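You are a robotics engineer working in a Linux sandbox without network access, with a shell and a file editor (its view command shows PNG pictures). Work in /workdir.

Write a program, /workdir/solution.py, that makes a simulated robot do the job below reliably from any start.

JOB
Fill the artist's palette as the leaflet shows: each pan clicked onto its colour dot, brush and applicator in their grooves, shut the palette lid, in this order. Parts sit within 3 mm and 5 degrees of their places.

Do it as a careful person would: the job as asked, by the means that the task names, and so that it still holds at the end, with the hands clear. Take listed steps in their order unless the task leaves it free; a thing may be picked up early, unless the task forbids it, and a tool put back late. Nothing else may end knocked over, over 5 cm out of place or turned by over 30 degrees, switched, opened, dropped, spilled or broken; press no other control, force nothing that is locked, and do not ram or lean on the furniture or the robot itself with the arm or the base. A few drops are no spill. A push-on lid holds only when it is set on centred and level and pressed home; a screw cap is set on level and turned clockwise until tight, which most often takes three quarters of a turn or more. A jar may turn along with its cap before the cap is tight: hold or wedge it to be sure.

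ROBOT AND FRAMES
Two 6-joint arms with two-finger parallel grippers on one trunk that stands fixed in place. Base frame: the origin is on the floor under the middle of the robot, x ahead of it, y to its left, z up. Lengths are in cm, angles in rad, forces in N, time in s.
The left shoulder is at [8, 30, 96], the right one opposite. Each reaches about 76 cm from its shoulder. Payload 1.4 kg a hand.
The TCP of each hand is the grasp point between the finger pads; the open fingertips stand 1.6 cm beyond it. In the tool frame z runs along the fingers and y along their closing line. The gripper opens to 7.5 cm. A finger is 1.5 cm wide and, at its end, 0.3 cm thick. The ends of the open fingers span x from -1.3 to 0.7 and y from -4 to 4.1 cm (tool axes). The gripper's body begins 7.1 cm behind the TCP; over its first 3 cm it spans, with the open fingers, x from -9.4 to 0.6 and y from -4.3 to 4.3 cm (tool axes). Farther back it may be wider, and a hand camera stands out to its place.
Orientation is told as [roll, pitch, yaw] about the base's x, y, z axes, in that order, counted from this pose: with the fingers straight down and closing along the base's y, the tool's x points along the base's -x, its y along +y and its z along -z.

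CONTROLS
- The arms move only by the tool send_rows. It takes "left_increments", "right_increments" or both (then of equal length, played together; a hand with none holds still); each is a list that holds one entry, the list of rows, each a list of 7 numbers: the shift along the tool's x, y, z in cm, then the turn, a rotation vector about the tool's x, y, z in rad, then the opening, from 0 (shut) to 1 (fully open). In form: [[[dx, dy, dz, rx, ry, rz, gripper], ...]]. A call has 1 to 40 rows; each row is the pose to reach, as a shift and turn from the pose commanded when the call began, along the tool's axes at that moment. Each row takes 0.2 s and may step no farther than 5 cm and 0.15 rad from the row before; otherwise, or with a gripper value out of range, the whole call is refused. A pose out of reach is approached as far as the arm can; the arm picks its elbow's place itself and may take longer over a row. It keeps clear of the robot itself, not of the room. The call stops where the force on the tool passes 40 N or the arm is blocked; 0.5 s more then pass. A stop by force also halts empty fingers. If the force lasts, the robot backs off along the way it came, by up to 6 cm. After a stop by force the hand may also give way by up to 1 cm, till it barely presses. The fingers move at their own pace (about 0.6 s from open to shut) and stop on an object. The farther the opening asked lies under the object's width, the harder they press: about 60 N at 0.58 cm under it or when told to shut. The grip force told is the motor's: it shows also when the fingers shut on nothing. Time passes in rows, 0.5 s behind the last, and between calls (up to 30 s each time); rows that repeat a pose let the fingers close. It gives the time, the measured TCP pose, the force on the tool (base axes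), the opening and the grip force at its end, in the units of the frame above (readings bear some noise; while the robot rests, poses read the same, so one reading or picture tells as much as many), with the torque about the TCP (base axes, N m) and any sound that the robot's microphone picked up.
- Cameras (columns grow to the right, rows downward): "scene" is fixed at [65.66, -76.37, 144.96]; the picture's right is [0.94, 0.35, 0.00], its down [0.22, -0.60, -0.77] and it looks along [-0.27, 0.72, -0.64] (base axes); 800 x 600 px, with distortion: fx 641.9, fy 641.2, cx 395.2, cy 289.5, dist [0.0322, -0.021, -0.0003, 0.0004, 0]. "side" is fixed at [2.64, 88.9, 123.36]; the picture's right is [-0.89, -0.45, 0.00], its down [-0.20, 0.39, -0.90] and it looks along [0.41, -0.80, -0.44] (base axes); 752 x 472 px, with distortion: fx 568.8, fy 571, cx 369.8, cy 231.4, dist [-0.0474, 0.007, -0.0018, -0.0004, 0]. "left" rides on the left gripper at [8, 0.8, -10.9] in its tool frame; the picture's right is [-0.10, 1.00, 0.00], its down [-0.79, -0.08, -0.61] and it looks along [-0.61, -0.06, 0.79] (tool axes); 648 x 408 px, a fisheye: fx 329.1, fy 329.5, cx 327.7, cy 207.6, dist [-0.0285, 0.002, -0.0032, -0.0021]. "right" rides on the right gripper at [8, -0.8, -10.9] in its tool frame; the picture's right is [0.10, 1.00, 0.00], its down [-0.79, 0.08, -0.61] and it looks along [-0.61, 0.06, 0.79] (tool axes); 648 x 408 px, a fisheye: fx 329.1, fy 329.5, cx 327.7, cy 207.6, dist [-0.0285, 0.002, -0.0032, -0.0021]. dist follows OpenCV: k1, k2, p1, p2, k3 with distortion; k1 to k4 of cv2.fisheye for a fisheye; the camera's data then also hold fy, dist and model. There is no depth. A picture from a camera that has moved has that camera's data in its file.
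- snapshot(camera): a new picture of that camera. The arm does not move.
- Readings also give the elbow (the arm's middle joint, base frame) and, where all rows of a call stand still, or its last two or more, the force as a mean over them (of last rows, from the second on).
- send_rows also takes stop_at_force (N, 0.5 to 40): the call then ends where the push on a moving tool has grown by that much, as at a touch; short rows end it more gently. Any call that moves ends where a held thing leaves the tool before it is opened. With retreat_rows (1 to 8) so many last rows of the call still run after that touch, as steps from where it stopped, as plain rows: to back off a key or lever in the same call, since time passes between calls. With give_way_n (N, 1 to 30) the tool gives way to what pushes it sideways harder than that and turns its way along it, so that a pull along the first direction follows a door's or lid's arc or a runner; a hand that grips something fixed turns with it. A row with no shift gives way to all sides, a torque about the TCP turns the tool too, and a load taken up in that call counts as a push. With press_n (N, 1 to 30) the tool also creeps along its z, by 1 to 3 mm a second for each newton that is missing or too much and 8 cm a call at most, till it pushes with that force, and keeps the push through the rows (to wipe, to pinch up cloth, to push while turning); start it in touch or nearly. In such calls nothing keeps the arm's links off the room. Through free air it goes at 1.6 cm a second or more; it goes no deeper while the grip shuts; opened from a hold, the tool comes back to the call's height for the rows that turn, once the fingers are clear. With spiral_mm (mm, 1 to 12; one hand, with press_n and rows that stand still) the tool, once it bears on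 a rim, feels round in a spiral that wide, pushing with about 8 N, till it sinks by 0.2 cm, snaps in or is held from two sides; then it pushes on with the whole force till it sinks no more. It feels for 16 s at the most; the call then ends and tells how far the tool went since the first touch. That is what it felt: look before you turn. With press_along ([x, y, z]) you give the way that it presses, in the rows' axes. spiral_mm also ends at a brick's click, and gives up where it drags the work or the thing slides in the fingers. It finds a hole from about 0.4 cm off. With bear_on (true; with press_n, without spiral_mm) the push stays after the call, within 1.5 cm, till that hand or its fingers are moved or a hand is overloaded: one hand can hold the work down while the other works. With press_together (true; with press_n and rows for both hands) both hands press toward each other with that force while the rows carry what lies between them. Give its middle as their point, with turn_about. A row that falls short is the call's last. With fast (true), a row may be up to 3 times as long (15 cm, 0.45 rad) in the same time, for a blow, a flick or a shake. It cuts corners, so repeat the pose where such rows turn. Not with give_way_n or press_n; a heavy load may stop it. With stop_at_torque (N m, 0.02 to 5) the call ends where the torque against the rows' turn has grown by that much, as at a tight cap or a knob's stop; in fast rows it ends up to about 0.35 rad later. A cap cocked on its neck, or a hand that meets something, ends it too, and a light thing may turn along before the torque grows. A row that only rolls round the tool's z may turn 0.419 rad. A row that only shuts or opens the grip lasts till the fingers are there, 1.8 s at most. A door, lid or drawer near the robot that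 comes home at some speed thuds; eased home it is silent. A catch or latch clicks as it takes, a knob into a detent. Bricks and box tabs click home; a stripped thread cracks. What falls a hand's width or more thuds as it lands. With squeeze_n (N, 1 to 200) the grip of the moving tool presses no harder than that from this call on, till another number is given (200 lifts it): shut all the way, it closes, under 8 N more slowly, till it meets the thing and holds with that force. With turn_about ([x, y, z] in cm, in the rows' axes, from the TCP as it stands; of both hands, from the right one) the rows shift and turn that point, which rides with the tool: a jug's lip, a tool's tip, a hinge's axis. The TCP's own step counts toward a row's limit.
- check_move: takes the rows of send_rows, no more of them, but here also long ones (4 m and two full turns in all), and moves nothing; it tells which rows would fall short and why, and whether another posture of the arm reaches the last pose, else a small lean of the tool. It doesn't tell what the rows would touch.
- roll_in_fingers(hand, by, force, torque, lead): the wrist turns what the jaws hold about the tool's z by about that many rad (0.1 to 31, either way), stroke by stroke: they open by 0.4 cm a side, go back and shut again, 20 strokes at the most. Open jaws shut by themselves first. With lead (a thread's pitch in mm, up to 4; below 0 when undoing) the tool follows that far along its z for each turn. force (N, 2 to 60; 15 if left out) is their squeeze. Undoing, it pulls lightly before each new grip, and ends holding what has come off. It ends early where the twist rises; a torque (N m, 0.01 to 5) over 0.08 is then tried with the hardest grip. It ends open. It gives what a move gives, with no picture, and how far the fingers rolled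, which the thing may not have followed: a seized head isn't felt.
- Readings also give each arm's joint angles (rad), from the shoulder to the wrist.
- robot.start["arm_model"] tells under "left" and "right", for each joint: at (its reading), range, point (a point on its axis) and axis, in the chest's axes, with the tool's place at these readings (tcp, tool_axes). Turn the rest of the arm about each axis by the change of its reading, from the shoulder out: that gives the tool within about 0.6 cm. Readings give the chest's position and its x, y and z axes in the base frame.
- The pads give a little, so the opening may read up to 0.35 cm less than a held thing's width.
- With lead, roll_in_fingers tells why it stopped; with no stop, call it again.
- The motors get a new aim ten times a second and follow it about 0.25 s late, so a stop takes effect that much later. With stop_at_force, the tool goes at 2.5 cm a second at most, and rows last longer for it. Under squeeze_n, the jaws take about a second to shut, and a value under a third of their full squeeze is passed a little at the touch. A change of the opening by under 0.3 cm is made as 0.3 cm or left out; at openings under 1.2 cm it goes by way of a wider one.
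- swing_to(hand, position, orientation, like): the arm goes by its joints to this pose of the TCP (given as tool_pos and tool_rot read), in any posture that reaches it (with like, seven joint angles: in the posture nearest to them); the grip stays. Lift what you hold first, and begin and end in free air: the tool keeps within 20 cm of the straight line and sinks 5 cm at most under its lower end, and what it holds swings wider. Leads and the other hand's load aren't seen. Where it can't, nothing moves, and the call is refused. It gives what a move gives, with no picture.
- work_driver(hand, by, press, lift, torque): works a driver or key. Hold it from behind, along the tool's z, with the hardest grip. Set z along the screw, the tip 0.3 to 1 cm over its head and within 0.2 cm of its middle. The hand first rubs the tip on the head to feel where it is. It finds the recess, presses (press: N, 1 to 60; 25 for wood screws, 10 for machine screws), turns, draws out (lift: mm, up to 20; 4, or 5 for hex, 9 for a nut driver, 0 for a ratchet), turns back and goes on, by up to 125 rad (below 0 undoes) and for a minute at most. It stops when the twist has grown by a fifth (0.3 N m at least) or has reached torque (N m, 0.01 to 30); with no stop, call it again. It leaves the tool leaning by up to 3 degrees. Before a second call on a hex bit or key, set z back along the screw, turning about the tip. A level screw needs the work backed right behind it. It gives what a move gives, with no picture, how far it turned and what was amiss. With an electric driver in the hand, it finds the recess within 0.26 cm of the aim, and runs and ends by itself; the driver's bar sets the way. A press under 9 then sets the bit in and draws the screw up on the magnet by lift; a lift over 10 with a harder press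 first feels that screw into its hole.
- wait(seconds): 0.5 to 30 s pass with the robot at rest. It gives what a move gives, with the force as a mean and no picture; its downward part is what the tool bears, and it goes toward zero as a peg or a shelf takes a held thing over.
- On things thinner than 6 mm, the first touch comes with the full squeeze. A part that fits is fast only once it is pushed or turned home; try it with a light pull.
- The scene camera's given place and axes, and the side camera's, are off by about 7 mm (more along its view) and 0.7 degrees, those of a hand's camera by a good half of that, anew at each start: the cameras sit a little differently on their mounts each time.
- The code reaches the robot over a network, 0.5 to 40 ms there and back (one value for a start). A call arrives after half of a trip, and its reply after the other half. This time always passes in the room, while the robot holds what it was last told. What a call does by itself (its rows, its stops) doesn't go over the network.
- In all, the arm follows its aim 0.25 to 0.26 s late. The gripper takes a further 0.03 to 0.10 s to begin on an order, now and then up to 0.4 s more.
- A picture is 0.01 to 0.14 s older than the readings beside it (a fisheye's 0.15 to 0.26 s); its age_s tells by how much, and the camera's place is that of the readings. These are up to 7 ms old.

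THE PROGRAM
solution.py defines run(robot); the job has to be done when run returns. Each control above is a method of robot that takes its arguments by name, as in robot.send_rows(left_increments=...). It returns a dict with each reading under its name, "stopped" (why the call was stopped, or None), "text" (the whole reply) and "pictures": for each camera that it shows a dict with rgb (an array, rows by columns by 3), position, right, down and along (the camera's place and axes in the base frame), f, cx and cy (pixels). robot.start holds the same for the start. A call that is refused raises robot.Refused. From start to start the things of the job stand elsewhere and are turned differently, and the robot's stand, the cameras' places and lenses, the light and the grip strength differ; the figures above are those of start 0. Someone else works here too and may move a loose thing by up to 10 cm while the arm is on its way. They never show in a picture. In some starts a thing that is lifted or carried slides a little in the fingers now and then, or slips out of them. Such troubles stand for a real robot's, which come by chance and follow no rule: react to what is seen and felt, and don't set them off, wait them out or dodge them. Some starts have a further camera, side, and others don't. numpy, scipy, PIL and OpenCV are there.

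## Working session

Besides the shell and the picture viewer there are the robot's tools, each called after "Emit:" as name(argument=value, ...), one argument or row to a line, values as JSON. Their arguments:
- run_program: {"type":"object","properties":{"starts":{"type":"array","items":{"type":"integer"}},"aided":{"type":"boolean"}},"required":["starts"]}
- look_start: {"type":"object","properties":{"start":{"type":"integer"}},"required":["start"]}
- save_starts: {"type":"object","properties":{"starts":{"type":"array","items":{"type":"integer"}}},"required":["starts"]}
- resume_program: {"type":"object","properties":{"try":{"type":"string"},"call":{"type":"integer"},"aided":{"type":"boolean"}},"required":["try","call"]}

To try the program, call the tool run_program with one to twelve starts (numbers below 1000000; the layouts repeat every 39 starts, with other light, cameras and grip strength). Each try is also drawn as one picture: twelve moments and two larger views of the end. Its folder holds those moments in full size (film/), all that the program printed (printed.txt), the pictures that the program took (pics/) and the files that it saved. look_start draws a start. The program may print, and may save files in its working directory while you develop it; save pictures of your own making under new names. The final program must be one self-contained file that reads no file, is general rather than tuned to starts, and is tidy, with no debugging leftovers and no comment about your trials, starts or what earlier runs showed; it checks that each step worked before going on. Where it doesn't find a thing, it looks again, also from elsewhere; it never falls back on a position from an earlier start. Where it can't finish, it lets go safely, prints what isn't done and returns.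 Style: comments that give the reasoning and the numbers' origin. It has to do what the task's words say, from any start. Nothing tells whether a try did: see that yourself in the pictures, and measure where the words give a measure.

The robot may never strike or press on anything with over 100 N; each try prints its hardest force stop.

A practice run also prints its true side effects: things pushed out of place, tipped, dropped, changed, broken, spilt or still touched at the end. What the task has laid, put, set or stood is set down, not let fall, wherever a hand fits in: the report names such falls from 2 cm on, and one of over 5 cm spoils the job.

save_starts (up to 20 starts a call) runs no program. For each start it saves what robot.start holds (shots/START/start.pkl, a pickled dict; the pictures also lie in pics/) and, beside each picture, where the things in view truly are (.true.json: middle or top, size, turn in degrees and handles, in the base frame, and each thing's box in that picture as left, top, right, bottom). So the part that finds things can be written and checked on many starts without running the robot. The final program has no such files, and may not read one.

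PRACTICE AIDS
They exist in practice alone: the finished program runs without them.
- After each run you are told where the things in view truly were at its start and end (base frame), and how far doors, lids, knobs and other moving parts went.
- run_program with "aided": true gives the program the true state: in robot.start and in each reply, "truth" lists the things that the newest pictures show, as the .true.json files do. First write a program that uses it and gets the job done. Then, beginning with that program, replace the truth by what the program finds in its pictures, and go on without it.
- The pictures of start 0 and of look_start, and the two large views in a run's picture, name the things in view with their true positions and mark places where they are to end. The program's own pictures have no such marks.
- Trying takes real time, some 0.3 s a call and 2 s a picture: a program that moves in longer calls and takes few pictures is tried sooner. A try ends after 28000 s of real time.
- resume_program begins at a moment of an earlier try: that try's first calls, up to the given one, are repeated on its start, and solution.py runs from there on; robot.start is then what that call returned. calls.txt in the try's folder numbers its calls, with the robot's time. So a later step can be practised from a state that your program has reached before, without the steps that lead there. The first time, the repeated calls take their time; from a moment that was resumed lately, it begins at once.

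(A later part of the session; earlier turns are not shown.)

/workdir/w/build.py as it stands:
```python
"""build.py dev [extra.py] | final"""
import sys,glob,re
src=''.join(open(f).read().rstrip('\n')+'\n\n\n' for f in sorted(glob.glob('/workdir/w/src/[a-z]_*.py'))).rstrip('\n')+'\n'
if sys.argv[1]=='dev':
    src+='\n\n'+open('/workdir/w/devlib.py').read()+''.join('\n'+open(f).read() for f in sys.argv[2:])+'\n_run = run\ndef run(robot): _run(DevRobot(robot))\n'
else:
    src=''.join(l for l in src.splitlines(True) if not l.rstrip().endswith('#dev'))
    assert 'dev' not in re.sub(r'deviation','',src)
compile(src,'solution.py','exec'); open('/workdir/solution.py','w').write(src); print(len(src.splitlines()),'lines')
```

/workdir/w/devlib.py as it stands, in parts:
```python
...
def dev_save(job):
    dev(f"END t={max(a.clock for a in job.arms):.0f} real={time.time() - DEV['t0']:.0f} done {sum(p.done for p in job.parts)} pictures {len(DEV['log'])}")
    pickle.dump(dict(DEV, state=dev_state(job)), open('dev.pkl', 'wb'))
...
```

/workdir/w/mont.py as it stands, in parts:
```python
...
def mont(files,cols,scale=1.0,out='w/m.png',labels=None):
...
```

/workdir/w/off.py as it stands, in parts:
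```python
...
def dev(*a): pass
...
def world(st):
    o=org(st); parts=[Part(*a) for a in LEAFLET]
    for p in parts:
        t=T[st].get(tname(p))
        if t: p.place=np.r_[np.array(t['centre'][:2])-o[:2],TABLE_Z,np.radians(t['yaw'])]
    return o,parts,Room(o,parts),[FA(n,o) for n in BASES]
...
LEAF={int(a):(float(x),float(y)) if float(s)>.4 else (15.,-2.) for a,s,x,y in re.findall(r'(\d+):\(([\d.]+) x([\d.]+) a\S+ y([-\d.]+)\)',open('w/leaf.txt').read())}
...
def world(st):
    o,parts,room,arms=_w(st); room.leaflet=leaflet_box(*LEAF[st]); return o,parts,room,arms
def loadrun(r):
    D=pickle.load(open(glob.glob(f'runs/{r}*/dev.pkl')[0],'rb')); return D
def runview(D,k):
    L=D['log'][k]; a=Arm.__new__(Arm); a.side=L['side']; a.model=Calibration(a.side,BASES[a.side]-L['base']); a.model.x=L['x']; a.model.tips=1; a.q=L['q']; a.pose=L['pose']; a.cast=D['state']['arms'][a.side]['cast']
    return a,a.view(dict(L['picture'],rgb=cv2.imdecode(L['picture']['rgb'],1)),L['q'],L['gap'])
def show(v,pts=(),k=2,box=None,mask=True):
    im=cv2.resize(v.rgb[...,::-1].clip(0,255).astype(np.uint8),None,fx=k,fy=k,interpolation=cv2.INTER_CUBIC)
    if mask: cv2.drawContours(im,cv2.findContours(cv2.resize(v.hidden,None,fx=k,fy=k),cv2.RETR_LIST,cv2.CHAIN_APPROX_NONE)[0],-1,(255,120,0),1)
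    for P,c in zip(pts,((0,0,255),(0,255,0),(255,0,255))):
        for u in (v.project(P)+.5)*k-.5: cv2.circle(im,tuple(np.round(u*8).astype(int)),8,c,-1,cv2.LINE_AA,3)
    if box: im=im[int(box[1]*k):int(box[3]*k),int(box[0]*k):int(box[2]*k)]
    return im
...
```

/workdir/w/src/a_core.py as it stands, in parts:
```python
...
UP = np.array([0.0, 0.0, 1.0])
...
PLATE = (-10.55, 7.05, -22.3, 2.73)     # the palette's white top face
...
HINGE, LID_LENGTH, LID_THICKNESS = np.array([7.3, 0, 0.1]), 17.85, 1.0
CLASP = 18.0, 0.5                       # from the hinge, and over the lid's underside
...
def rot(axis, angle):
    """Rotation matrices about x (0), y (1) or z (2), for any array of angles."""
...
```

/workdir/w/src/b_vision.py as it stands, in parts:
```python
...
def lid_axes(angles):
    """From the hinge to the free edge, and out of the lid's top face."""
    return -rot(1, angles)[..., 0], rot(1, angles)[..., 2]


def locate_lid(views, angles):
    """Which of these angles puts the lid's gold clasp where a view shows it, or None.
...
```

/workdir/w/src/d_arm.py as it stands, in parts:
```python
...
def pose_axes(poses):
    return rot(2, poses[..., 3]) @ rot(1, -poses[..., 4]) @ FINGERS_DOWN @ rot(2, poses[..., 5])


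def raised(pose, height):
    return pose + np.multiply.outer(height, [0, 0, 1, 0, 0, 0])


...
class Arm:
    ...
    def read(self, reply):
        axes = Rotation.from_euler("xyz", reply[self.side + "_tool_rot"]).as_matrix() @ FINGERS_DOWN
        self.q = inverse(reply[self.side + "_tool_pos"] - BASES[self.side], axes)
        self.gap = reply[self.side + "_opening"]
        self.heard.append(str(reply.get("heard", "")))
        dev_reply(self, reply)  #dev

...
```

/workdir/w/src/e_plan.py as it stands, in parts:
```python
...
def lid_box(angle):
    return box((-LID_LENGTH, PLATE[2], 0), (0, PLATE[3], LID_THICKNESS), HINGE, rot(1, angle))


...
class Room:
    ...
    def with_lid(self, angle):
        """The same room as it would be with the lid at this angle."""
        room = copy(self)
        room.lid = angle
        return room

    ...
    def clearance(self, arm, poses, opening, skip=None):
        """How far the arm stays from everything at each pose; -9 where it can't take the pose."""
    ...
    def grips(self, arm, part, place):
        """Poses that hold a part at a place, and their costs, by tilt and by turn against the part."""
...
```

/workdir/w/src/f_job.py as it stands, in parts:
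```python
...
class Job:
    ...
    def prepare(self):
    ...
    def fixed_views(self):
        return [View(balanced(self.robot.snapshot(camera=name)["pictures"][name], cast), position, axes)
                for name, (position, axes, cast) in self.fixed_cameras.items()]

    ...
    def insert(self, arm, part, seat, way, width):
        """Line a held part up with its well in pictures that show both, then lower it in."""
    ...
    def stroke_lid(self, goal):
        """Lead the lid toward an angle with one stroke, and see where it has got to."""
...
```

View /workdir/w/m.png

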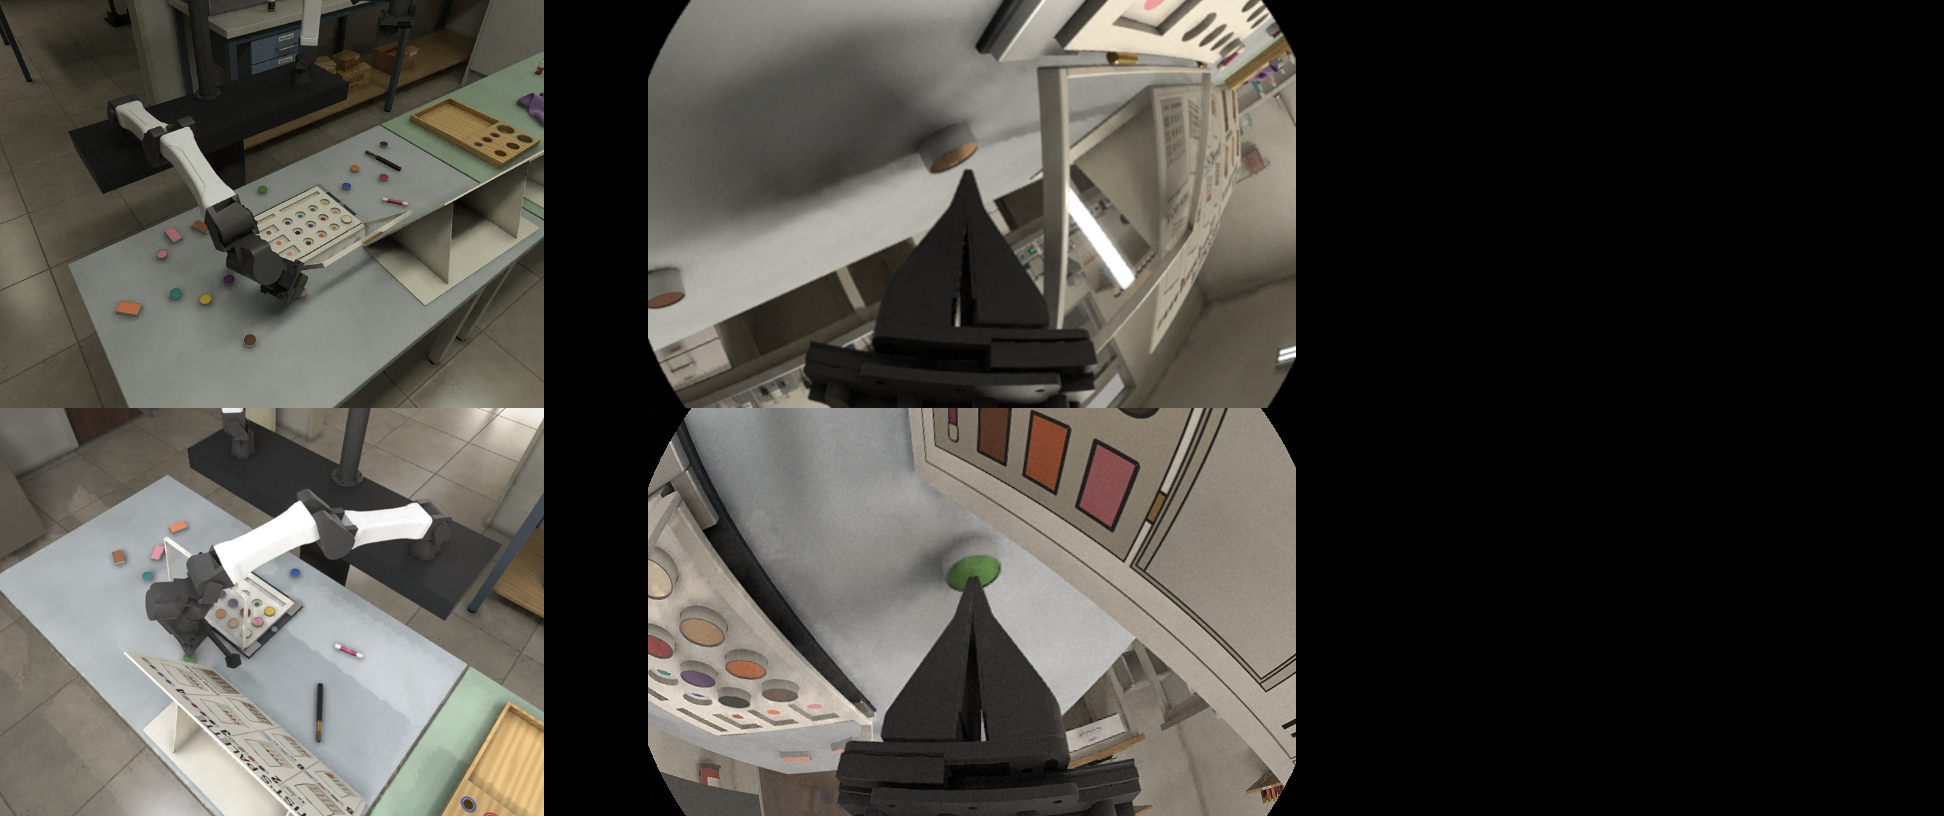

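```bash
cd /workdir; cat > w/p10.py <<'E'
from off import *
from multiprocessing import Pool
def rough(room,arm,part,maxroll,n=60000,rng=np.random.default_rng(0)):
    kind=part.kind
    yaw,tilt,roll,along=rng.uniform([-np.pi,-0.6,-1,-1],[np.pi,1.25,1,1],(n,4)).T
    roll=roll*np.minimum(np.pi/2,np.arcsin(np.minimum(1,np.sin(maxroll)/np.abs(np.sin(tilt)))))
    P=np.c_[np.zeros((n,3)),yaw,tilt,roll]; A=pose_axes(P); y=A[...,1]; cy=np.arctan2(y[:,1],y[:,0])-part.place[3]
    c=np.tile(part.place[:3],(n,1))
    if kind.body.round: w=np.full(n,2.6); ok=np.ones(n,bool)
    elif kind.pan:
        w=4.8*np.abs(np.cos(cy))+2.7*np.abs(np.sin(cy)); ok=(np.abs(np.cos(cy))<0.5)|(np.abs(np.sin(cy))<0.26)
        al=along*1.2*(np.abs(np.cos(cy))<0.5); c=c+al[:,None]*rot(2,part.place[3])[:,0]; w=np.where(np.abs(np.cos(cy))<0.5,2.7/np.maximum(.1,np.abs(np.sin(cy)))+1.2*np.abs(np.cos(cy)),w)
    else:
        ok=np.abs(np.cos(cy))<0.7; w=1.2/np.maximum(.1,np.abs(np.sin(cy)))+1.2*np.abs(np.cos(cy)); c=c+(along*(kind.body.length/2-1.2))[:,None]*rot(2,part.place[3])[:,0]
    P[:,:3]=c+UP*(0.55+0.5*np.abs(A[:,2,0]))[:,None]
    best=-9;cnt=0
    for op in (3,3.8,4.6,5.4,6.5):
        m=ok&(w+1.1<=op)&(w+1.1>op-0.8-(op==3)*2)
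        if m.any():
            r=np.minimum(room.clearance(arm,P[m],op,part),room.clearance(arm,raised(P[m],1.2),op,part)); cnt+=(r>0).sum()
    return cnt
def job(st):
    o,parts,room,arms=world(st); out=[]
    for p in parts:
        if p.place is None: continue
        if not any(np.isfinite(room.grips(a,p,p.place)[1]).any() for a in arms):
            t=f"{st} {p.name} {p.place[:2].round()} r {[round(float(np.linalg.norm((p.place[:3]-a.model.base)[:2]))) for a in arms]} leaf {LEAF[st]}"
            for lid in (130,100,85,68,55,0):
                R=room.with_lid(np.radians(lid))
                t+=f" | {lid}: {'G' if any(np.isfinite(R.grips(a,p,p.place)[1]).any() for a in arms) else '-'} "+'/'.join(str(sum(rough(R,a,p,np.radians(m)) for a in arms)) for m in (0.1,12))
            out.append(t)
        p.place=p.home
    return out
if __name__=='__main__':
    for t in Pool(2).imap(job,[int(a) for a in sys.argv[1:]] or range(39)):
        for l in t: print(l,flush=True)
E
timeout 550 python w/p10.py
```

```text
0 brown blusher [ 19. -23.] r [68, 60] leaf (15.0, -1.2) | 130: - 0/0 | 100: G 1051/527 | 85: G 1139/706 | 68: G 1164/781 | 55: G 1111/794 | 0: G 1292/902
2 beige pan [ 14. -23.] r [78, 63] leaf (12.8, -2.4) | 130: - 0/0 | 100: - 0/0 | 85: G 154/108 | 68: G 674/703 | 55: G 1053/1135 | 0: G 1712/1804
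6 black pan [11. -3.] r [61, 72] leaf (15.0, -0.6) | 130: - 0/0 | 100: - 0/0 | 85: - 0/0 | 68: - 0/0 | 55: - 0/2 | 0: G 1287/1225
10 green pan [17. -5.] r [60, 65] leaf (15.0, -0.6) | 130: - 0/0 | 100: - 0/0 | 85: - 27/39 | 68: - 135/185 | 55: G 146/203 | 0: G 1797/1692
11 blue pan [16. -6.] r [65, 80] leaf (15.2, -0.2) | 130: - 0/0 | 100: - 0/0 | 85: - 0/0 | 68: - 0/13 | 55: - 2/36 | 0: G 508/566
11 pink blusher [ 13. -26.] r [68, 67] leaf (15.2, -0.2) | 130: - 275/197 | 100: - 1/47 | 85: - 133/104 | 68: - 166/157 | 55: G 235/243 | 0: G 367/345
11 applicator [ 7. 12.] r [55, 86] leaf (15.2, -0.2) | 130: - 4057/5172 | 100: - 3302/3749 | 85: - 2750/3176 | 68: - 2192/2837 | 55: - 2045/2827 | 0: - 3721/4910
13 brown blusher [ 21. -20.] r [70, 56] leaf (15.0, -3.0) | 130: - 0/16 | 100: G 3311/2740 | 85: G 3532/2787 | 68: G 4040/3396 | 55: G 4143/3369 | 0: G 4631/3631
19 applicator [11. 10.] r [59, 80] leaf (15.0, -1.8) | 130: - 1178/1504 | 100: - 1083/1214 | 85: - 1176/1307 | 68: - 1219/1399 | 55: - 1187/1474 | 0: - 1254/1573
21 brown pan [ 19. -23.] r [68, 61] leaf (16.2, -1.0) | 130: - 0/3 | 100: G 1724/1753 | 85: G 2021/2212 | 68: G 2198/2375 | 55: G 2238/2297 | 0: G 2994/3102
21 yellow pan [ 15. -15.] r [61, 60] leaf (16.2, -1.0) | 130: - 0/0 | 100: - 0/0 | 85: G 805/872 | 68: G 1529/1755 | 55: G 1773/1974 | 0: G 4994/5366
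22 orange blusher [ 16. -21.] r [68, 63] leaf (15.0, -3.0) | 130: - 0/0 | 100: - 0/0 | 85: - 8/29 | 68: G 684/392 | 55: G 900/577 | 0: G 889/568
23 orange blusher [ 22. -22.] r [65, 67] leaf (13.2, -4.0) | 130: - 0/0 | 100: - 46/37 | 85: - 70/58 | 68: - 166/137 | 55: - 211/165 | 0: G 546/448
24 pink pan [ 15. -23.] r [62, 59] leaf (15.5, -0.6) | 130: - 93/192 | 100: - 147/275 | 85: G 2126/2184 | 68: G 3148/3346 | 55: G 3392/3728 | 0: G 5740/6245
26 purple pan [ 21. -23.] r [78, 72] leaf (15.0, -9.4) | 130: - 0/0 | 100: - 0/0 | 85: - 0/0 | 68: - 0/0 | 55: - 0/0 | 0: - 0/0
26 yellow pan [ 19. -14.] r [73, 73] leaf (15.0, -9.4) | 130: - 0/0 | 100: - 0/0 | 85: - 0/0 | 68: - 0/0 | 55: - 0/0 | 0: - 0/0
27 purple pan [ 20. -16.] r [66, 73] leaf (15.0, -7.0) | 130: - 0/0 | 100: - 0/0 | 85: - 0/4 | 68: - 0/36 | 55: - 0/36 | 0: G 193/285
28 yellow pan [ 13. -24.] r [72, 64] leaf (15.2, -8.8) | 130: - 3/8 | 100: - 9/17 | 85: G 289/202 | 68: G 593/652 | 55: G 1012/1010 | 0: G 1373/1525
29 pink blusher [ 21. -26.] r [80, 71] leaf (15.2, -2.4) | 130: - 0/1 | 100: - 11/6 | 85: - 12/6 | 68: - 13/11 | 55: - 7/9 | 0: - 14/11
29 orange blusher [ 20. -33.] r [83, 69] leaf (15.2, -2.4) | 130: - 173/136 | 100: - 163/140 | 85: - 157/157 | 68: - 182/141 | 55: - 190/135 | 0: - 160/151
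34 purple pan [ 20. -15.] r [63, 67] leaf (14.0, -0.6) | 130: - 0/0 | 100: - 40/31 | 85: G 358/337 | 68: G 574/599 | 55: G 638/708 | 0: G 1484/1567
36 purple pan [ 13. -21.] r [73, 63] leaf (14.2, -1.6) | 130: - 0/0 | 100: - 0/0 | 85: - 0/1 | 68: G 87/140 | 55: G 504/523 | 0: G 1717/1681
```

```bash
cd /workdir; sed -n '/^def lid_axes/,$p' w/src/b_vision.py; tail -22 runs/014_start10/calls.txt | cut -c1-260; python - <<'E'
import sys; sys.path.insert(0,'w')
from mont import *
q='runs/014_start10/pics/'
def crop(f,b=(130,150,430,400)): return cv2.resize(cv2.imread(q+f)[b[1]:b[3],b[0]:b[2]],(490,408),interpolation=cv2.INTER_CUBIC)
mont([crop('448_scene.png'),q+'449_right.png',q+'451_right.png',crop('498_scene.png'),q+'499_left.png',q+'501_left.png',crop('727_scene.png'),q+'728_right.png',q+'730_right.png'],3,0.9)
E
```

```text
def lid_axes(angles):
    """From the hinge to the free edge, and out of the lid's top face."""
    return -rot(1, angles)[..., 0], rot(1, angles)[..., 2]


def locate_lid(views, angles):
    """Which of these angles puts the lid's gold clasp where a view shows it, or None.

    The clasp is 4 cm long, and the white frame goes on at both its ends.
    """
    radial, outward = lid_axes(angles)
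    middles = HINGE + CLASP[0] * radial + CLASP[1] * outward + [0, np.mean(PLATE[2:]), 0]
    points = middles[:, None] + np.outer([-1.5, -0.9, -0.3, 0.3, 0.9, 1.5, -3.4, -2.8, 2.8, 3.4], [0, 1, 0])
    scores = np.zeros(len(angles))
    for view in views:
        pixels = view.project(points)
        gold = tones(view.colours(pixels) / 150)[..., 2]
        contrast = np.sort(gold[:, :6], 1)[:, 1] - np.abs(gold[:, 6:]).mean(1)
        scores += np.where(view.shows(pixels)[:, :6].all(1), contrast.clip(0, 0.5), 0)
    dev(f"  clasp {np.degrees(angles[scores.argmax()]):.1f} score {scores.max():.2f}")  #dev
    near_best = (scores > 0.6 * scores.max()) & (np.abs(angles - angles[scores.argmax()]) < 0.05)
    return angles[near_best].mean() if scores.max() > 0.2 else None


def locate_fingertips(views, opening):
    """Pixels of the two fingertips, from views (in tool axes) with the same opening.

    The fingers are dark in every picture while the background changes, so the
    brighter pictures, pixel by pixel, leave their clean silhouette.
    """
    silhouette = np.percentile([v.rgb.mean(-1) for v in views], 75, axis=0).astype(np.float32)
    fine = dict(views[0].picture, rgb=np.zeros(np.multiply(silhouette.shape, 4), np.float32))
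    fine.update({key: 4 * fine[key] + centre for key, centre in (("f", 0), ("fy", 0), ("cx", 1.5), ("cy", 1.5))})
    drawn = View(fine, views[0].position, views[0].axes)
    for piece in finger_pieces(opening):
        drawn.hide(piece, 0)
    model = cv2.resize(1 - drawn.hidden.astype(np.float32), None, fx=0.25, fy=0.25, interpolation=cv2.INTER_AREA)
    found = []
    for expected in views[0].project(fingertips(opening)):
        u, v = np.round(expected).astype(int)
        reach = 45                      # pixels; the mount's error of some 5 mm makes about 15
        scores = cv2.matchTemplate(silhouette[v - 10 - reach:v + 20 + reach, u - 20 - reach:u + 20 + reach],
                                   model[v - 10:v + 20, u - 20:u + 20], cv2.TM_CCOEFF_NORMED)
        scores = cv2.resize(scores, None, fx=8, fy=8, interpolation=cv2.INTER_CUBIC)
        if scores.max() < 0.8:
            return None
        found.append(expected + (np.array(np.unravel_index(scores.argmax(), scores.shape)[::-1]) - 3.5) / 8 - reach)
    return np.array(found)


def fingertips(opening):
    return np.array([[TIP_CORNER, -opening / 2, 1.6], [TIP_CORNER, opening / 2, 1.6]])


653 1546.4 s send_rows
654 1549.5 s send_rows
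655 1549.6 s snapshot
656 1551.6 s send_rows
657 1552.5 s send_rows
658 1554.3 s send_rows
659 1554.3 s snapshot
660 1557.5 s send_rows
661 1558.6 s send_rows
662 1560.8 s send_rows
663 1562.2 s send_rows
664 1566.3 s send_rows
665 1569.9 s send_rows
666 1574.4 s send_rows
667 1578.8 s send_rows
668 1583.2 s send_rows
669 1587.3 s send_rows
670 1587.3 s snapshot
671 1587.4 s snapshot
672 1591.4 s send_rows
673 1591.4 s snapshot
674 1591.5 s snapshot
```

View /workdir/w/m.png

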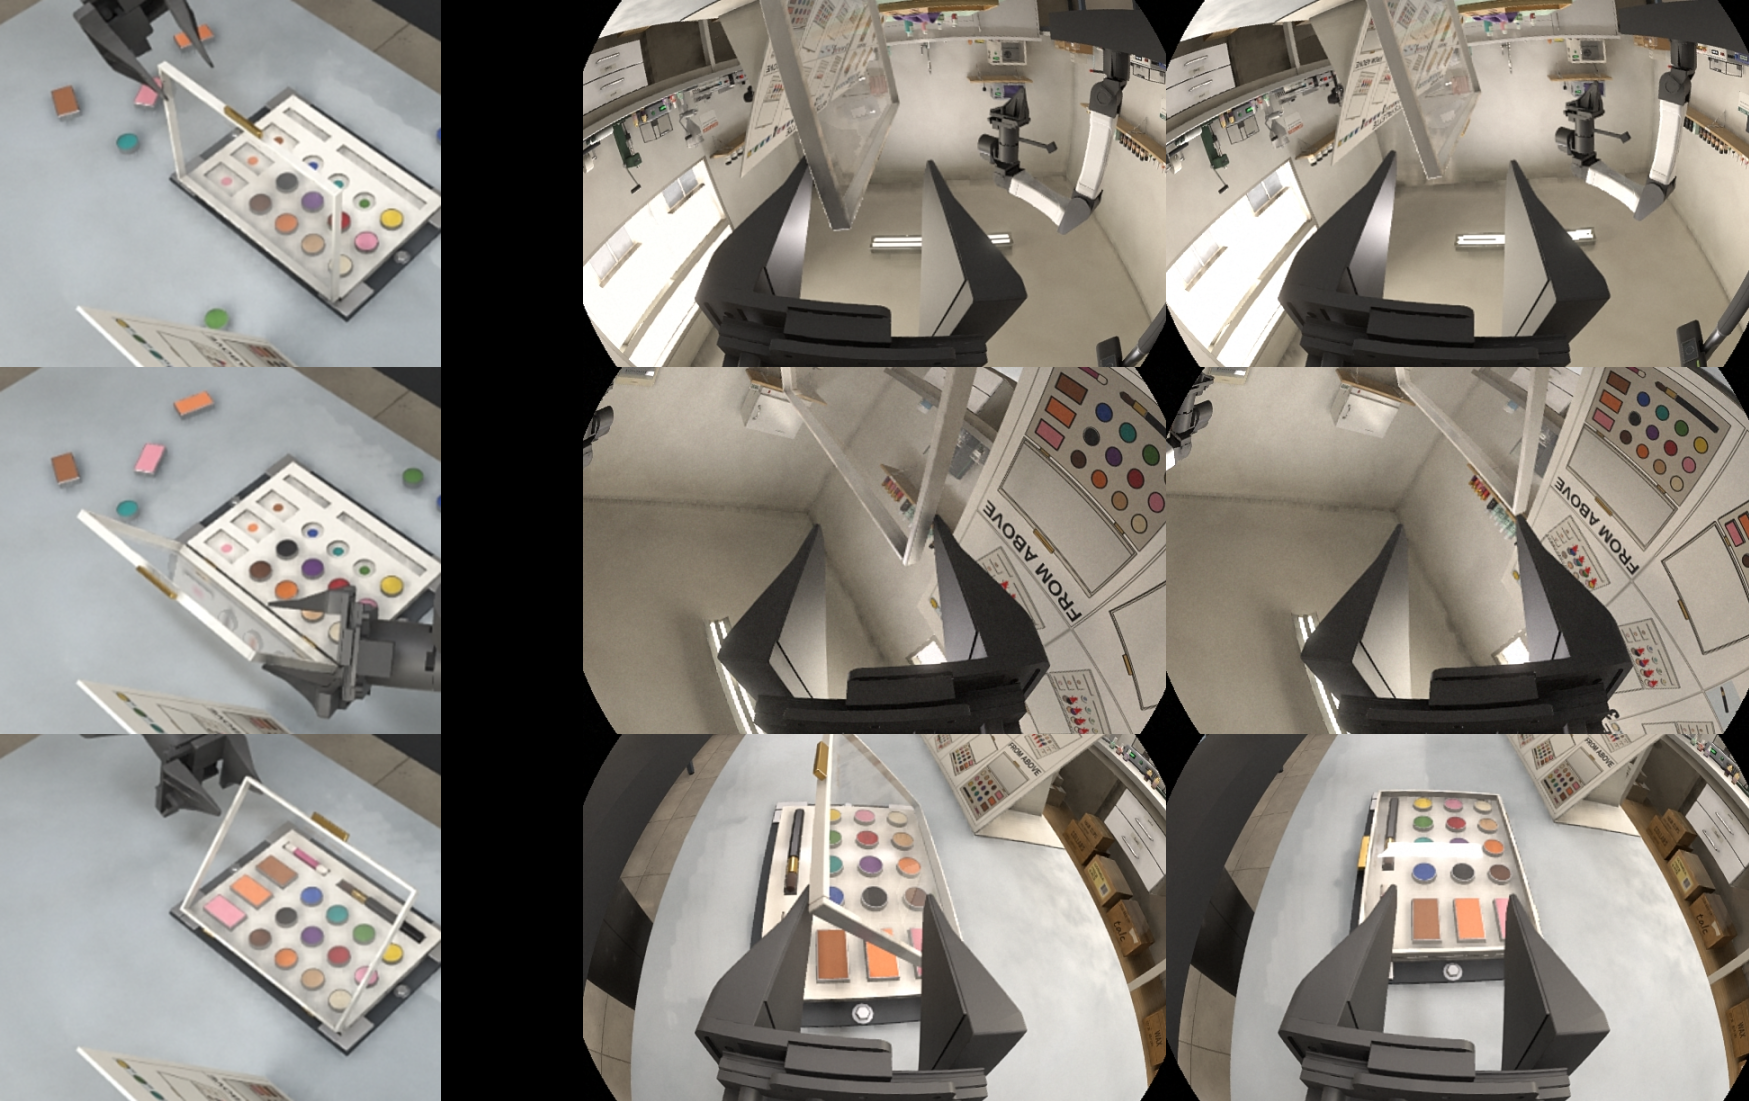

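```bash
cd /workdir; cat > w/q9.py <<'E'
from off import *
D=loadrun('014_start10'); n=len(D['log'])
txt=open('runs/014_start10/dev.txt').read().split('\n')
ks=[int(l.split()[1]) for i,l in enumerate(txt) if l.startswith('~  picture') and any(t.startswith('lid') for t in txt[max(0,i-2):i])]
print(ks)
def edges(a):
    m,A,h=lid_box(np.radians(a)); P=[]
    for ax in range(3):
        for s1 in(-1,1):
            for s2 in(-1,1):
                for t in np.linspace(-1,1,int(2*h[ax]/0.6)+2):
                    v=np.zeros(3); v[ax]=t; v[(ax+1)%3]=s1; v[(ax+2)%3]=s2; P.append(m+A@(v*h))
    return np.array(P)
def clasp(a):
    r,o=lid_axes(np.radians(a)); return HINGE+CLASP[0]*r+CLASP[1]*o+[0,np.mean(PLATE[2:]),0]+np.outer([-2,-1,0,1,2],[0,1,0])
ims=[]
for k,a in [(ks[1],80),(ks[5],130),(ks[-2],45),(ks[-1],0)]:
    ims.append(show(runview(D,k)[1],[edges(a),clasp(a)],k=2,box=(150,0,520,300),mask=False))
mont(ims,2)
E
python w/q9.py
```

```text
Traceback (most recent call last):
  File "/workdir/w/q9.py", line 4, in <module>
    ks=[int(l.split()[1]) for i,l in enumerate(txt) if l.startswith('~  picture') and any(t.startswith('lid') for t in txt[max(0,i-2):i])]
        ~~~^^^^^^^^^^^^^^
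ValueError: invalid literal for int() with base 10: 'picture'
```

View /workdir/w/m.png

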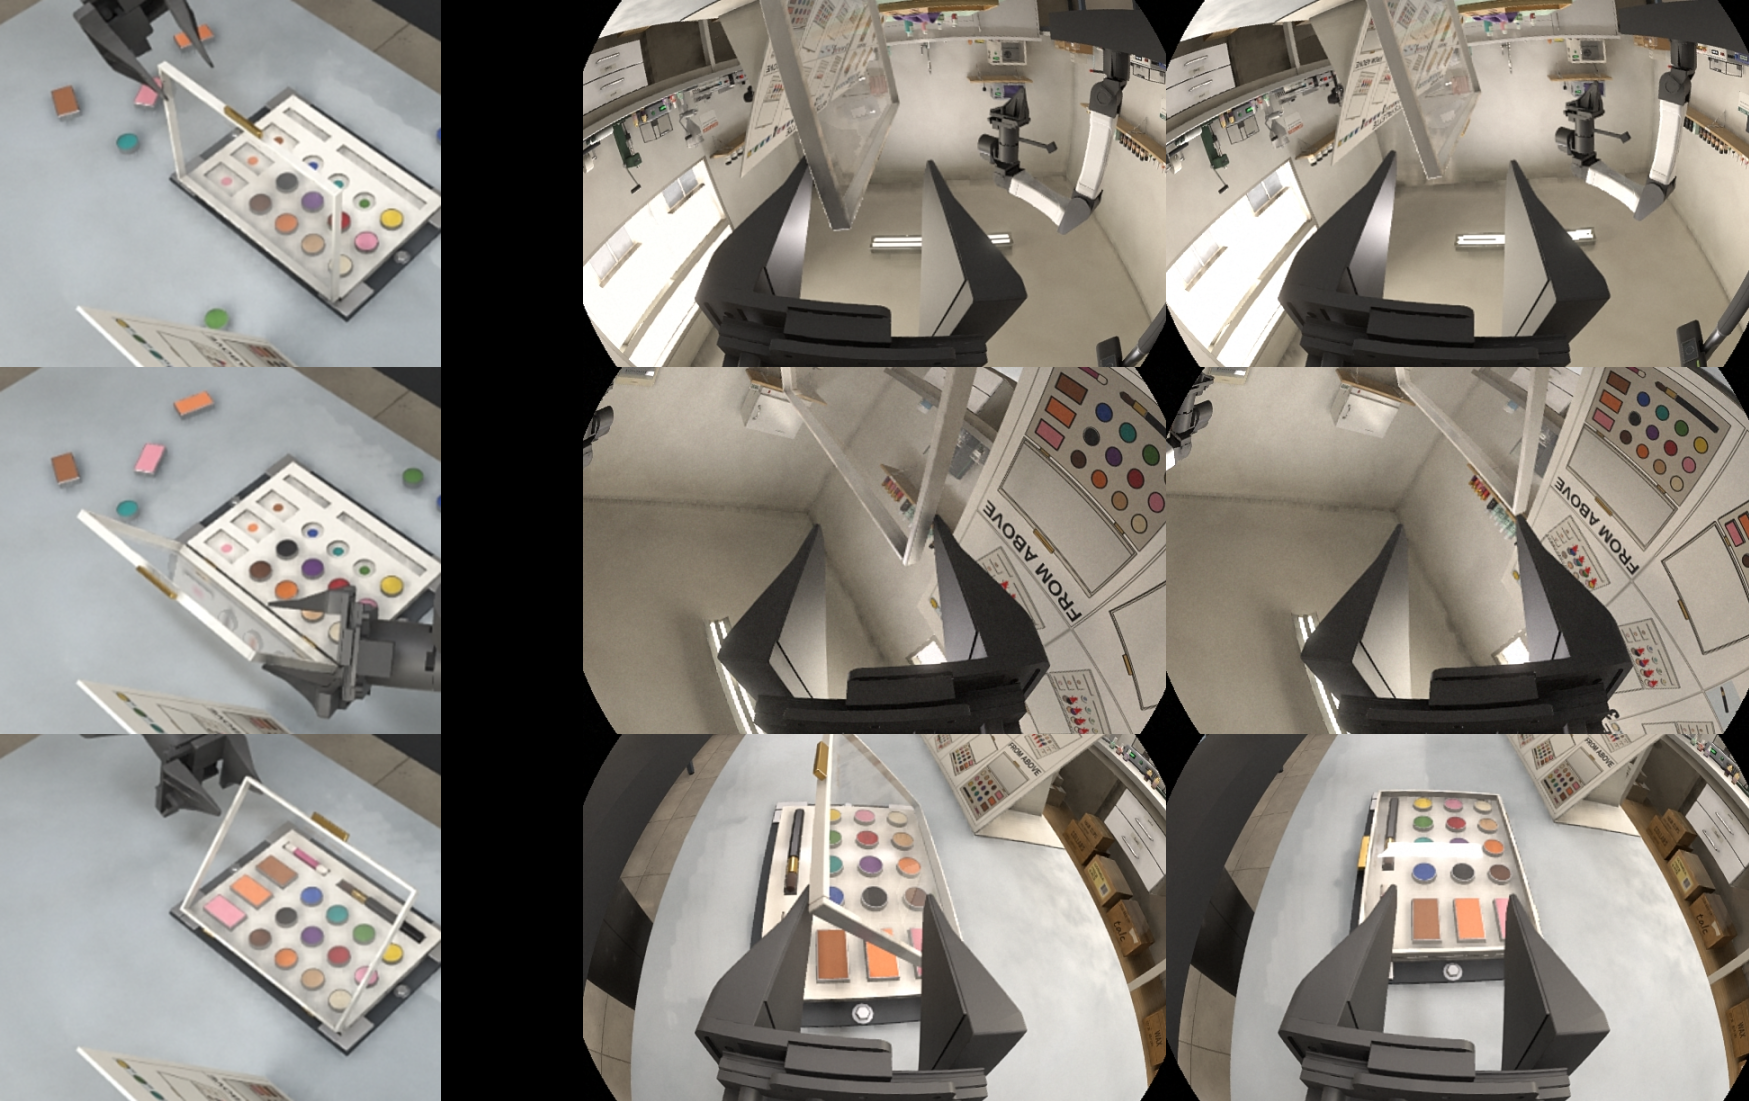

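```bash
cd /workdir; sed -i 's/l.split()\[1\]/l.split()[2]/' w/q9.py; python w/q9.py
```

```text
[72, 73, 77, 78, 79, 80, 81, 82, 83, 84, 85, 86, 120]
```

View /workdir/w/m.png

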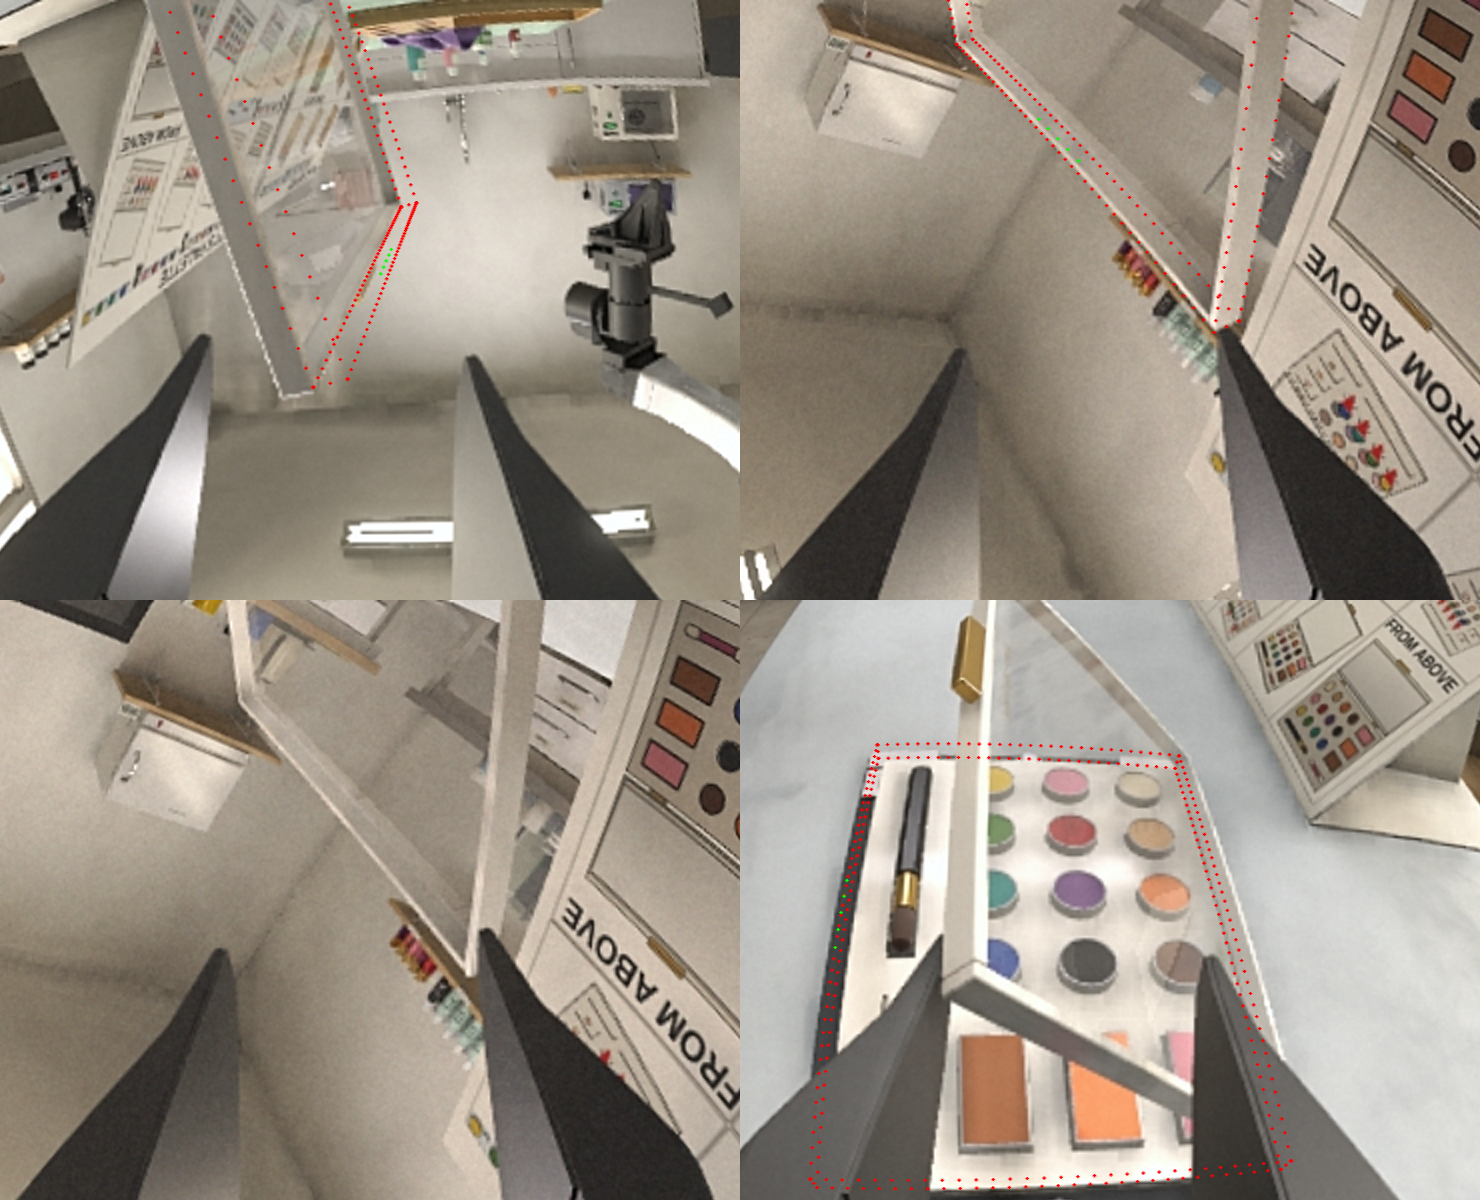

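```bash
cd /workdir; cat > w/e4.py <<'E'
def run(robot):
    job=Job(robot)
    try:
        job.search=lambda *a,**k: None
        job.prepare()
        def see():
            a=locate_lid(job.fixed_views(),np.radians(np.arange(-2,134,.5)))
            return None if a is None else round(np.degrees(a),1)
        for g in (108,103,98,93,76,71,67,63,59,55,51,47):
            s=job.stroke_lid(np.radians(g)); a=see(); robot.wait(seconds=30); b=see()
            dev(f"RES goal {g} seen {s and np.degrees(s):.1f} {a} after 30 s {b}")
            if b is not None: job.room.lid=np.radians(b-2)
            if job.room.lid<0.3: break
    except Exception: dev(traceback.format_exc())
    finally: dev_save(job)
E
python w/build.py dev w/e4.py
```

```text
1915 lines
```

Emit:
run_program(
  starts=[9,15,22],
  aided=true,
)

```text
start 9: the program ran to its end; ended at 205 s after 74 calls; force stops 0; side effects: none; picture: runs/015_start9/film.png
truly, at the start (base frame, cm): palette brush middle [44.2, 41.5, 74.6], turned -87.0 degrees; shadow applicator middle [43.8, 29.0, 74.5], turned 8.0 degrees; cream eye shadow pan middle [26.3, 24.7, 74.5], turned -86.0 degrees; beige eye shadow pan middle [47.5, -16.6, 74.5], turned -114.0 degrees; orange eye shadow pan middle [20.3, 17.2, 74.5], turned -58.0 degrees; brown eye shadow pan middle [47.7, -25.8, 74.5], turned 41.0 degrees; pink eye shadow pan middle [35.4, -15.0, 74.5], turned 91.0 degrees; red eye shadow pan middle [34.4, 24.0, 74.5], turned 73.0 degrees; purple eye shadow pan middle [54.3, -17.0, 74.5], turned -99.0 degrees; black eye shadow pan middle [37.7, 34.7, 74.5], turned 146.0 degrees; yellow eye shadow pan middle [52.7, -31.9, 74.5], turned -19.0 degrees; green eye shadow pan middle [29.5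, 29.8, 74.5], turned 16.0 degrees; teal eye shadow pan middle [46.5, -34.7, 74.5], turned -127.0 degrees; blue eye shadow pan middle [21.6, 41.1, 74.5], turned -132.0 degrees; pink blusher pan middle [24.9, -23.6, 74.5], turned 34.0 degrees; orange blusher pan middle [28.9, -30.6, 74.5], turned 114.0 degrees
truly, at the end (base frame, cm): palette brush middle [44.2, 41.5, 74.6], turned -87.0 degrees; shadow applicator middle [43.8, 29.0, 74.5], turned 8.0 degrees; cream eye shadow pan middle [26.3, 24.7, 74.5], turned -86.0 degrees; beige eye shadow pan middle [47.5, -16.6, 74.5], turned -114.0 degrees; orange eye shadow pan middle [20.3, 17.2, 74.5], turned -58.0 degrees; brown eye shadow pan middle [47.7, -25.8, 74.5], turned 41.0 degrees; pink eye shadow pan middle [35.4, -15.0, 74.5], turned 91.0 degrees; red eye shadow pan middle [34.4, 24.0, 74.5], turned 73.0 degrees; purple eye shadow pan middle [54.3, -17.0, 74.5], turned -99.0 degrees; black eye shadow pan middle [37.7, 34.7, 74.5], turned 146.0 degrees; yellow eye shadow pan middle [52.7, -31.9, 74.5], turned -19.0 degrees; green eye shadow pan middle [29.5, 29.8, 74.5], turned 16.0 degrees; teal eye shadow pan middle [46.5, -34.7, 74.5], turned -127.0 degrees; blue eye shadow pan middle [21.6, 41.1, 74.5], turned -132.0 degrees; pink blusher pan middle [24.9, -23.6, 74.5], turned 34.0 degrees; orange blusher pan middle [28.9, -30.6, 74.5], turned 114.0 degrees

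start 15: the program ran to its end; ended at 209 s after 83 calls; force stops 0; side effects: none; picture: runs/015_start15/film.png
truly, at the start (base frame, cm): palette brush middle [57.8, 34.9, 74.6], turned -16.0 degrees; shadow applicator middle [48.2, 40.0, 74.5], turned 74.0 degrees; cream eye shadow pan middle [35.0, 32.6, 74.5], turned -76.0 degrees; beige eye shadow pan middle [33.1, -17.5, 74.5], turned -148.0 degrees; orange eye shadow pan middle [36.5, 3.9, 74.5], turned 172.0 degrees; brown eye shadow pan middle [47.4, -28.3, 74.5], turned -172.0 degrees; pink eye shadow pan middle [33.4, -0.9, 74.5], turned -81.0 degrees; red eye shadow pan middle [60.6, 46.9, 74.5], turned -143.0 degrees; purple eye shadow pan middle [62.9, -27.8, 74.5], turned -1.0 degrees; black eye shadow pan middle [37.6, 43.0, 74.5], turned 108.0 degrees; yellow eye shadow pan middle [49.2, -39.9, 74.5], turned 110.0 degrees; green eye shadow pan middle [47.1, 23.1, 74.5], turned -26.0 degrees; teal eye shadow pan middle [32.9, -31.4, 74.5], turned -166.0 degrees; blue eye shadow pan middle [34.8, -6.8, 74.5], turned -72.0 degrees; pink blusher pan middle [57.7, -44.3, 74.5], turned 78.0 degrees; orange blusher pan middle [41.9, -21.2, 74.5], turned 87.0 degrees
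truly, at the end (base frame, cm): palette brush middle [57.8, 34.9, 74.6], turned -16.0 degrees; shadow applicator middle [48.2, 40.0, 74.5], turned 74.0 degrees; cream eye shadow pan middle [35.0, 32.6, 74.5], turned -76.0 degrees; beige eye shadow pan middle [33.1, -17.5, 74.5], turned -148.0 degrees; orange eye shadow pan middle [36.5, 3.9, 74.5], turned 172.0 degrees; brown eye shadow pan middle [47.4, -28.3, 74.5], turned -172.0 degrees; pink eye shadow pan middle [33.4, -0.9, 74.5], turned -81.0 degrees; red eye shadow pan middle [60.6, 46.9, 74.5], turned -143.0 degrees; purple eye shadow pan middle [62.9, -27.8, 74.5], turned -1.0 degrees; black eye shadow pan middle [37.6, 43.0, 74.5], turned 108.0 degrees; yellow eye shadow pan middle [49.2, -39.9, 74.5], turned 110.0 degrees; green eye shadow pan middle [47.1, 23.1, 74.5], turned -26.0 degrees; teal eye shadow pan middle [32.9, -31.4, 74.5], turned -166.0 degrees; blue eye shadow pan middle [34.8, -6.8, 74.5], turned -72.0 degrees; pink blusher pan middle [57.7, -44.3, 74.5], turned 78.0 degrees; orange blusher pan middle [41.9, -21.2, 74.5], turned 87.0 degrees

start 22: the program ran to its end; ended at 707 s after 214 calls; force stops 0; side effects: none; picture: runs/015_start22/film.png
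truly, at the start (base frame, cm): palette brush middle [50.5, 30.4, 74.6], turned 19.0 degrees; shadow applicator middle [33.4, 35.1, 74.5], turned -154.0 degrees; cream eye shadow pan middle [27.6, 4.5, 74.5], turned -174.0 degrees; beige eye shadow pan middle [33.1, -1.0, 74.5], turned -4.0 degrees; orange eye shadow pan middle [35.0, 23.7, 74.5], turned 84.0 degrees; brown eye shadow pan middle [29.9, -21.5, 74.5], turned 35.0 degrees; pink eye shadow pan middle [35.9, -18.3, 74.5], turned 103.0 degrees; red eye shadow pan middle [46.1, 24.0, 74.5], turned 132.0 degrees; purple eye shadow pan middle [30.1, -29.2, 74.5], turned 83.0 degrees; black eye shadow pan middle [58.6, 23.0, 74.5], turned -166.0 degrees; yellow eye shadow pan middle [37.2, -42.0, 74.5], turned 5.0 degrees; green eye shadow pan middle [41.8, 47.7, 74.5], turned -72.0 degrees; teal eye shadow pan middle [29.2, 14.1, 74.5], turned -157.0 degrees; blue eye shadow pan middle [36.9, 43.5, 74.5], turned -168.0 degrees; pink blusher pan middle [36.1, -23.3, 74.5], turned -171.0 degrees; orange blusher pan middle [63.9, -5.8, 74.5], turned 126.0 degrees
truly, at the end (base frame, cm): palette brush middle [50.5, 30.4, 74.6], turned 19.0 degrees; shadow applicator middle [33.4, 35.1, 74.5], turned -154.0 degrees; cream eye shadow pan middle [27.6, 4.5, 74.5], turned -174.0 degrees; beige eye shadow pan middle [33.1, -1.0, 74.5], turned -4.0 degrees; orange eye shadow pan middle [35.0, 23.7, 74.5], turned 84.0 degrees; brown eye shadow pan middle [29.9, -21.5, 74.5], turned 35.0 degrees; pink eye shadow pan middle [35.9, -18.3, 74.5], turned 103.0 degrees; red eye shadow pan middle [46.1, 24.0, 74.5], turned 132.0 degrees; purple eye shadow pan middle [30.1, -29.2, 74.5], turned 83.0 degrees; black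 eye shadow pan middle [58.6, 23.0, 74.5], turned -166.0 degrees; yellow eye shadow pan middle [37.2, -42.0, 74.5], turned 5.0 degrees; green eye shadow pan middle [41.8, 47.7, 74.5], turned -72.0 degrees; teal eye shadow pan middle [29.2, 14.1, 74.5], turned -157.0 degrees; blue eye shadow pan middle [36.9, 43.5, 74.5], turned -168.0 degrees; pink blusher pan middle [36.1, -23.3, 74.5], turned -171.0 degrees; orange blusher pan middle [63.9, -5.8, 74.5], turned 126.0 degrees
```

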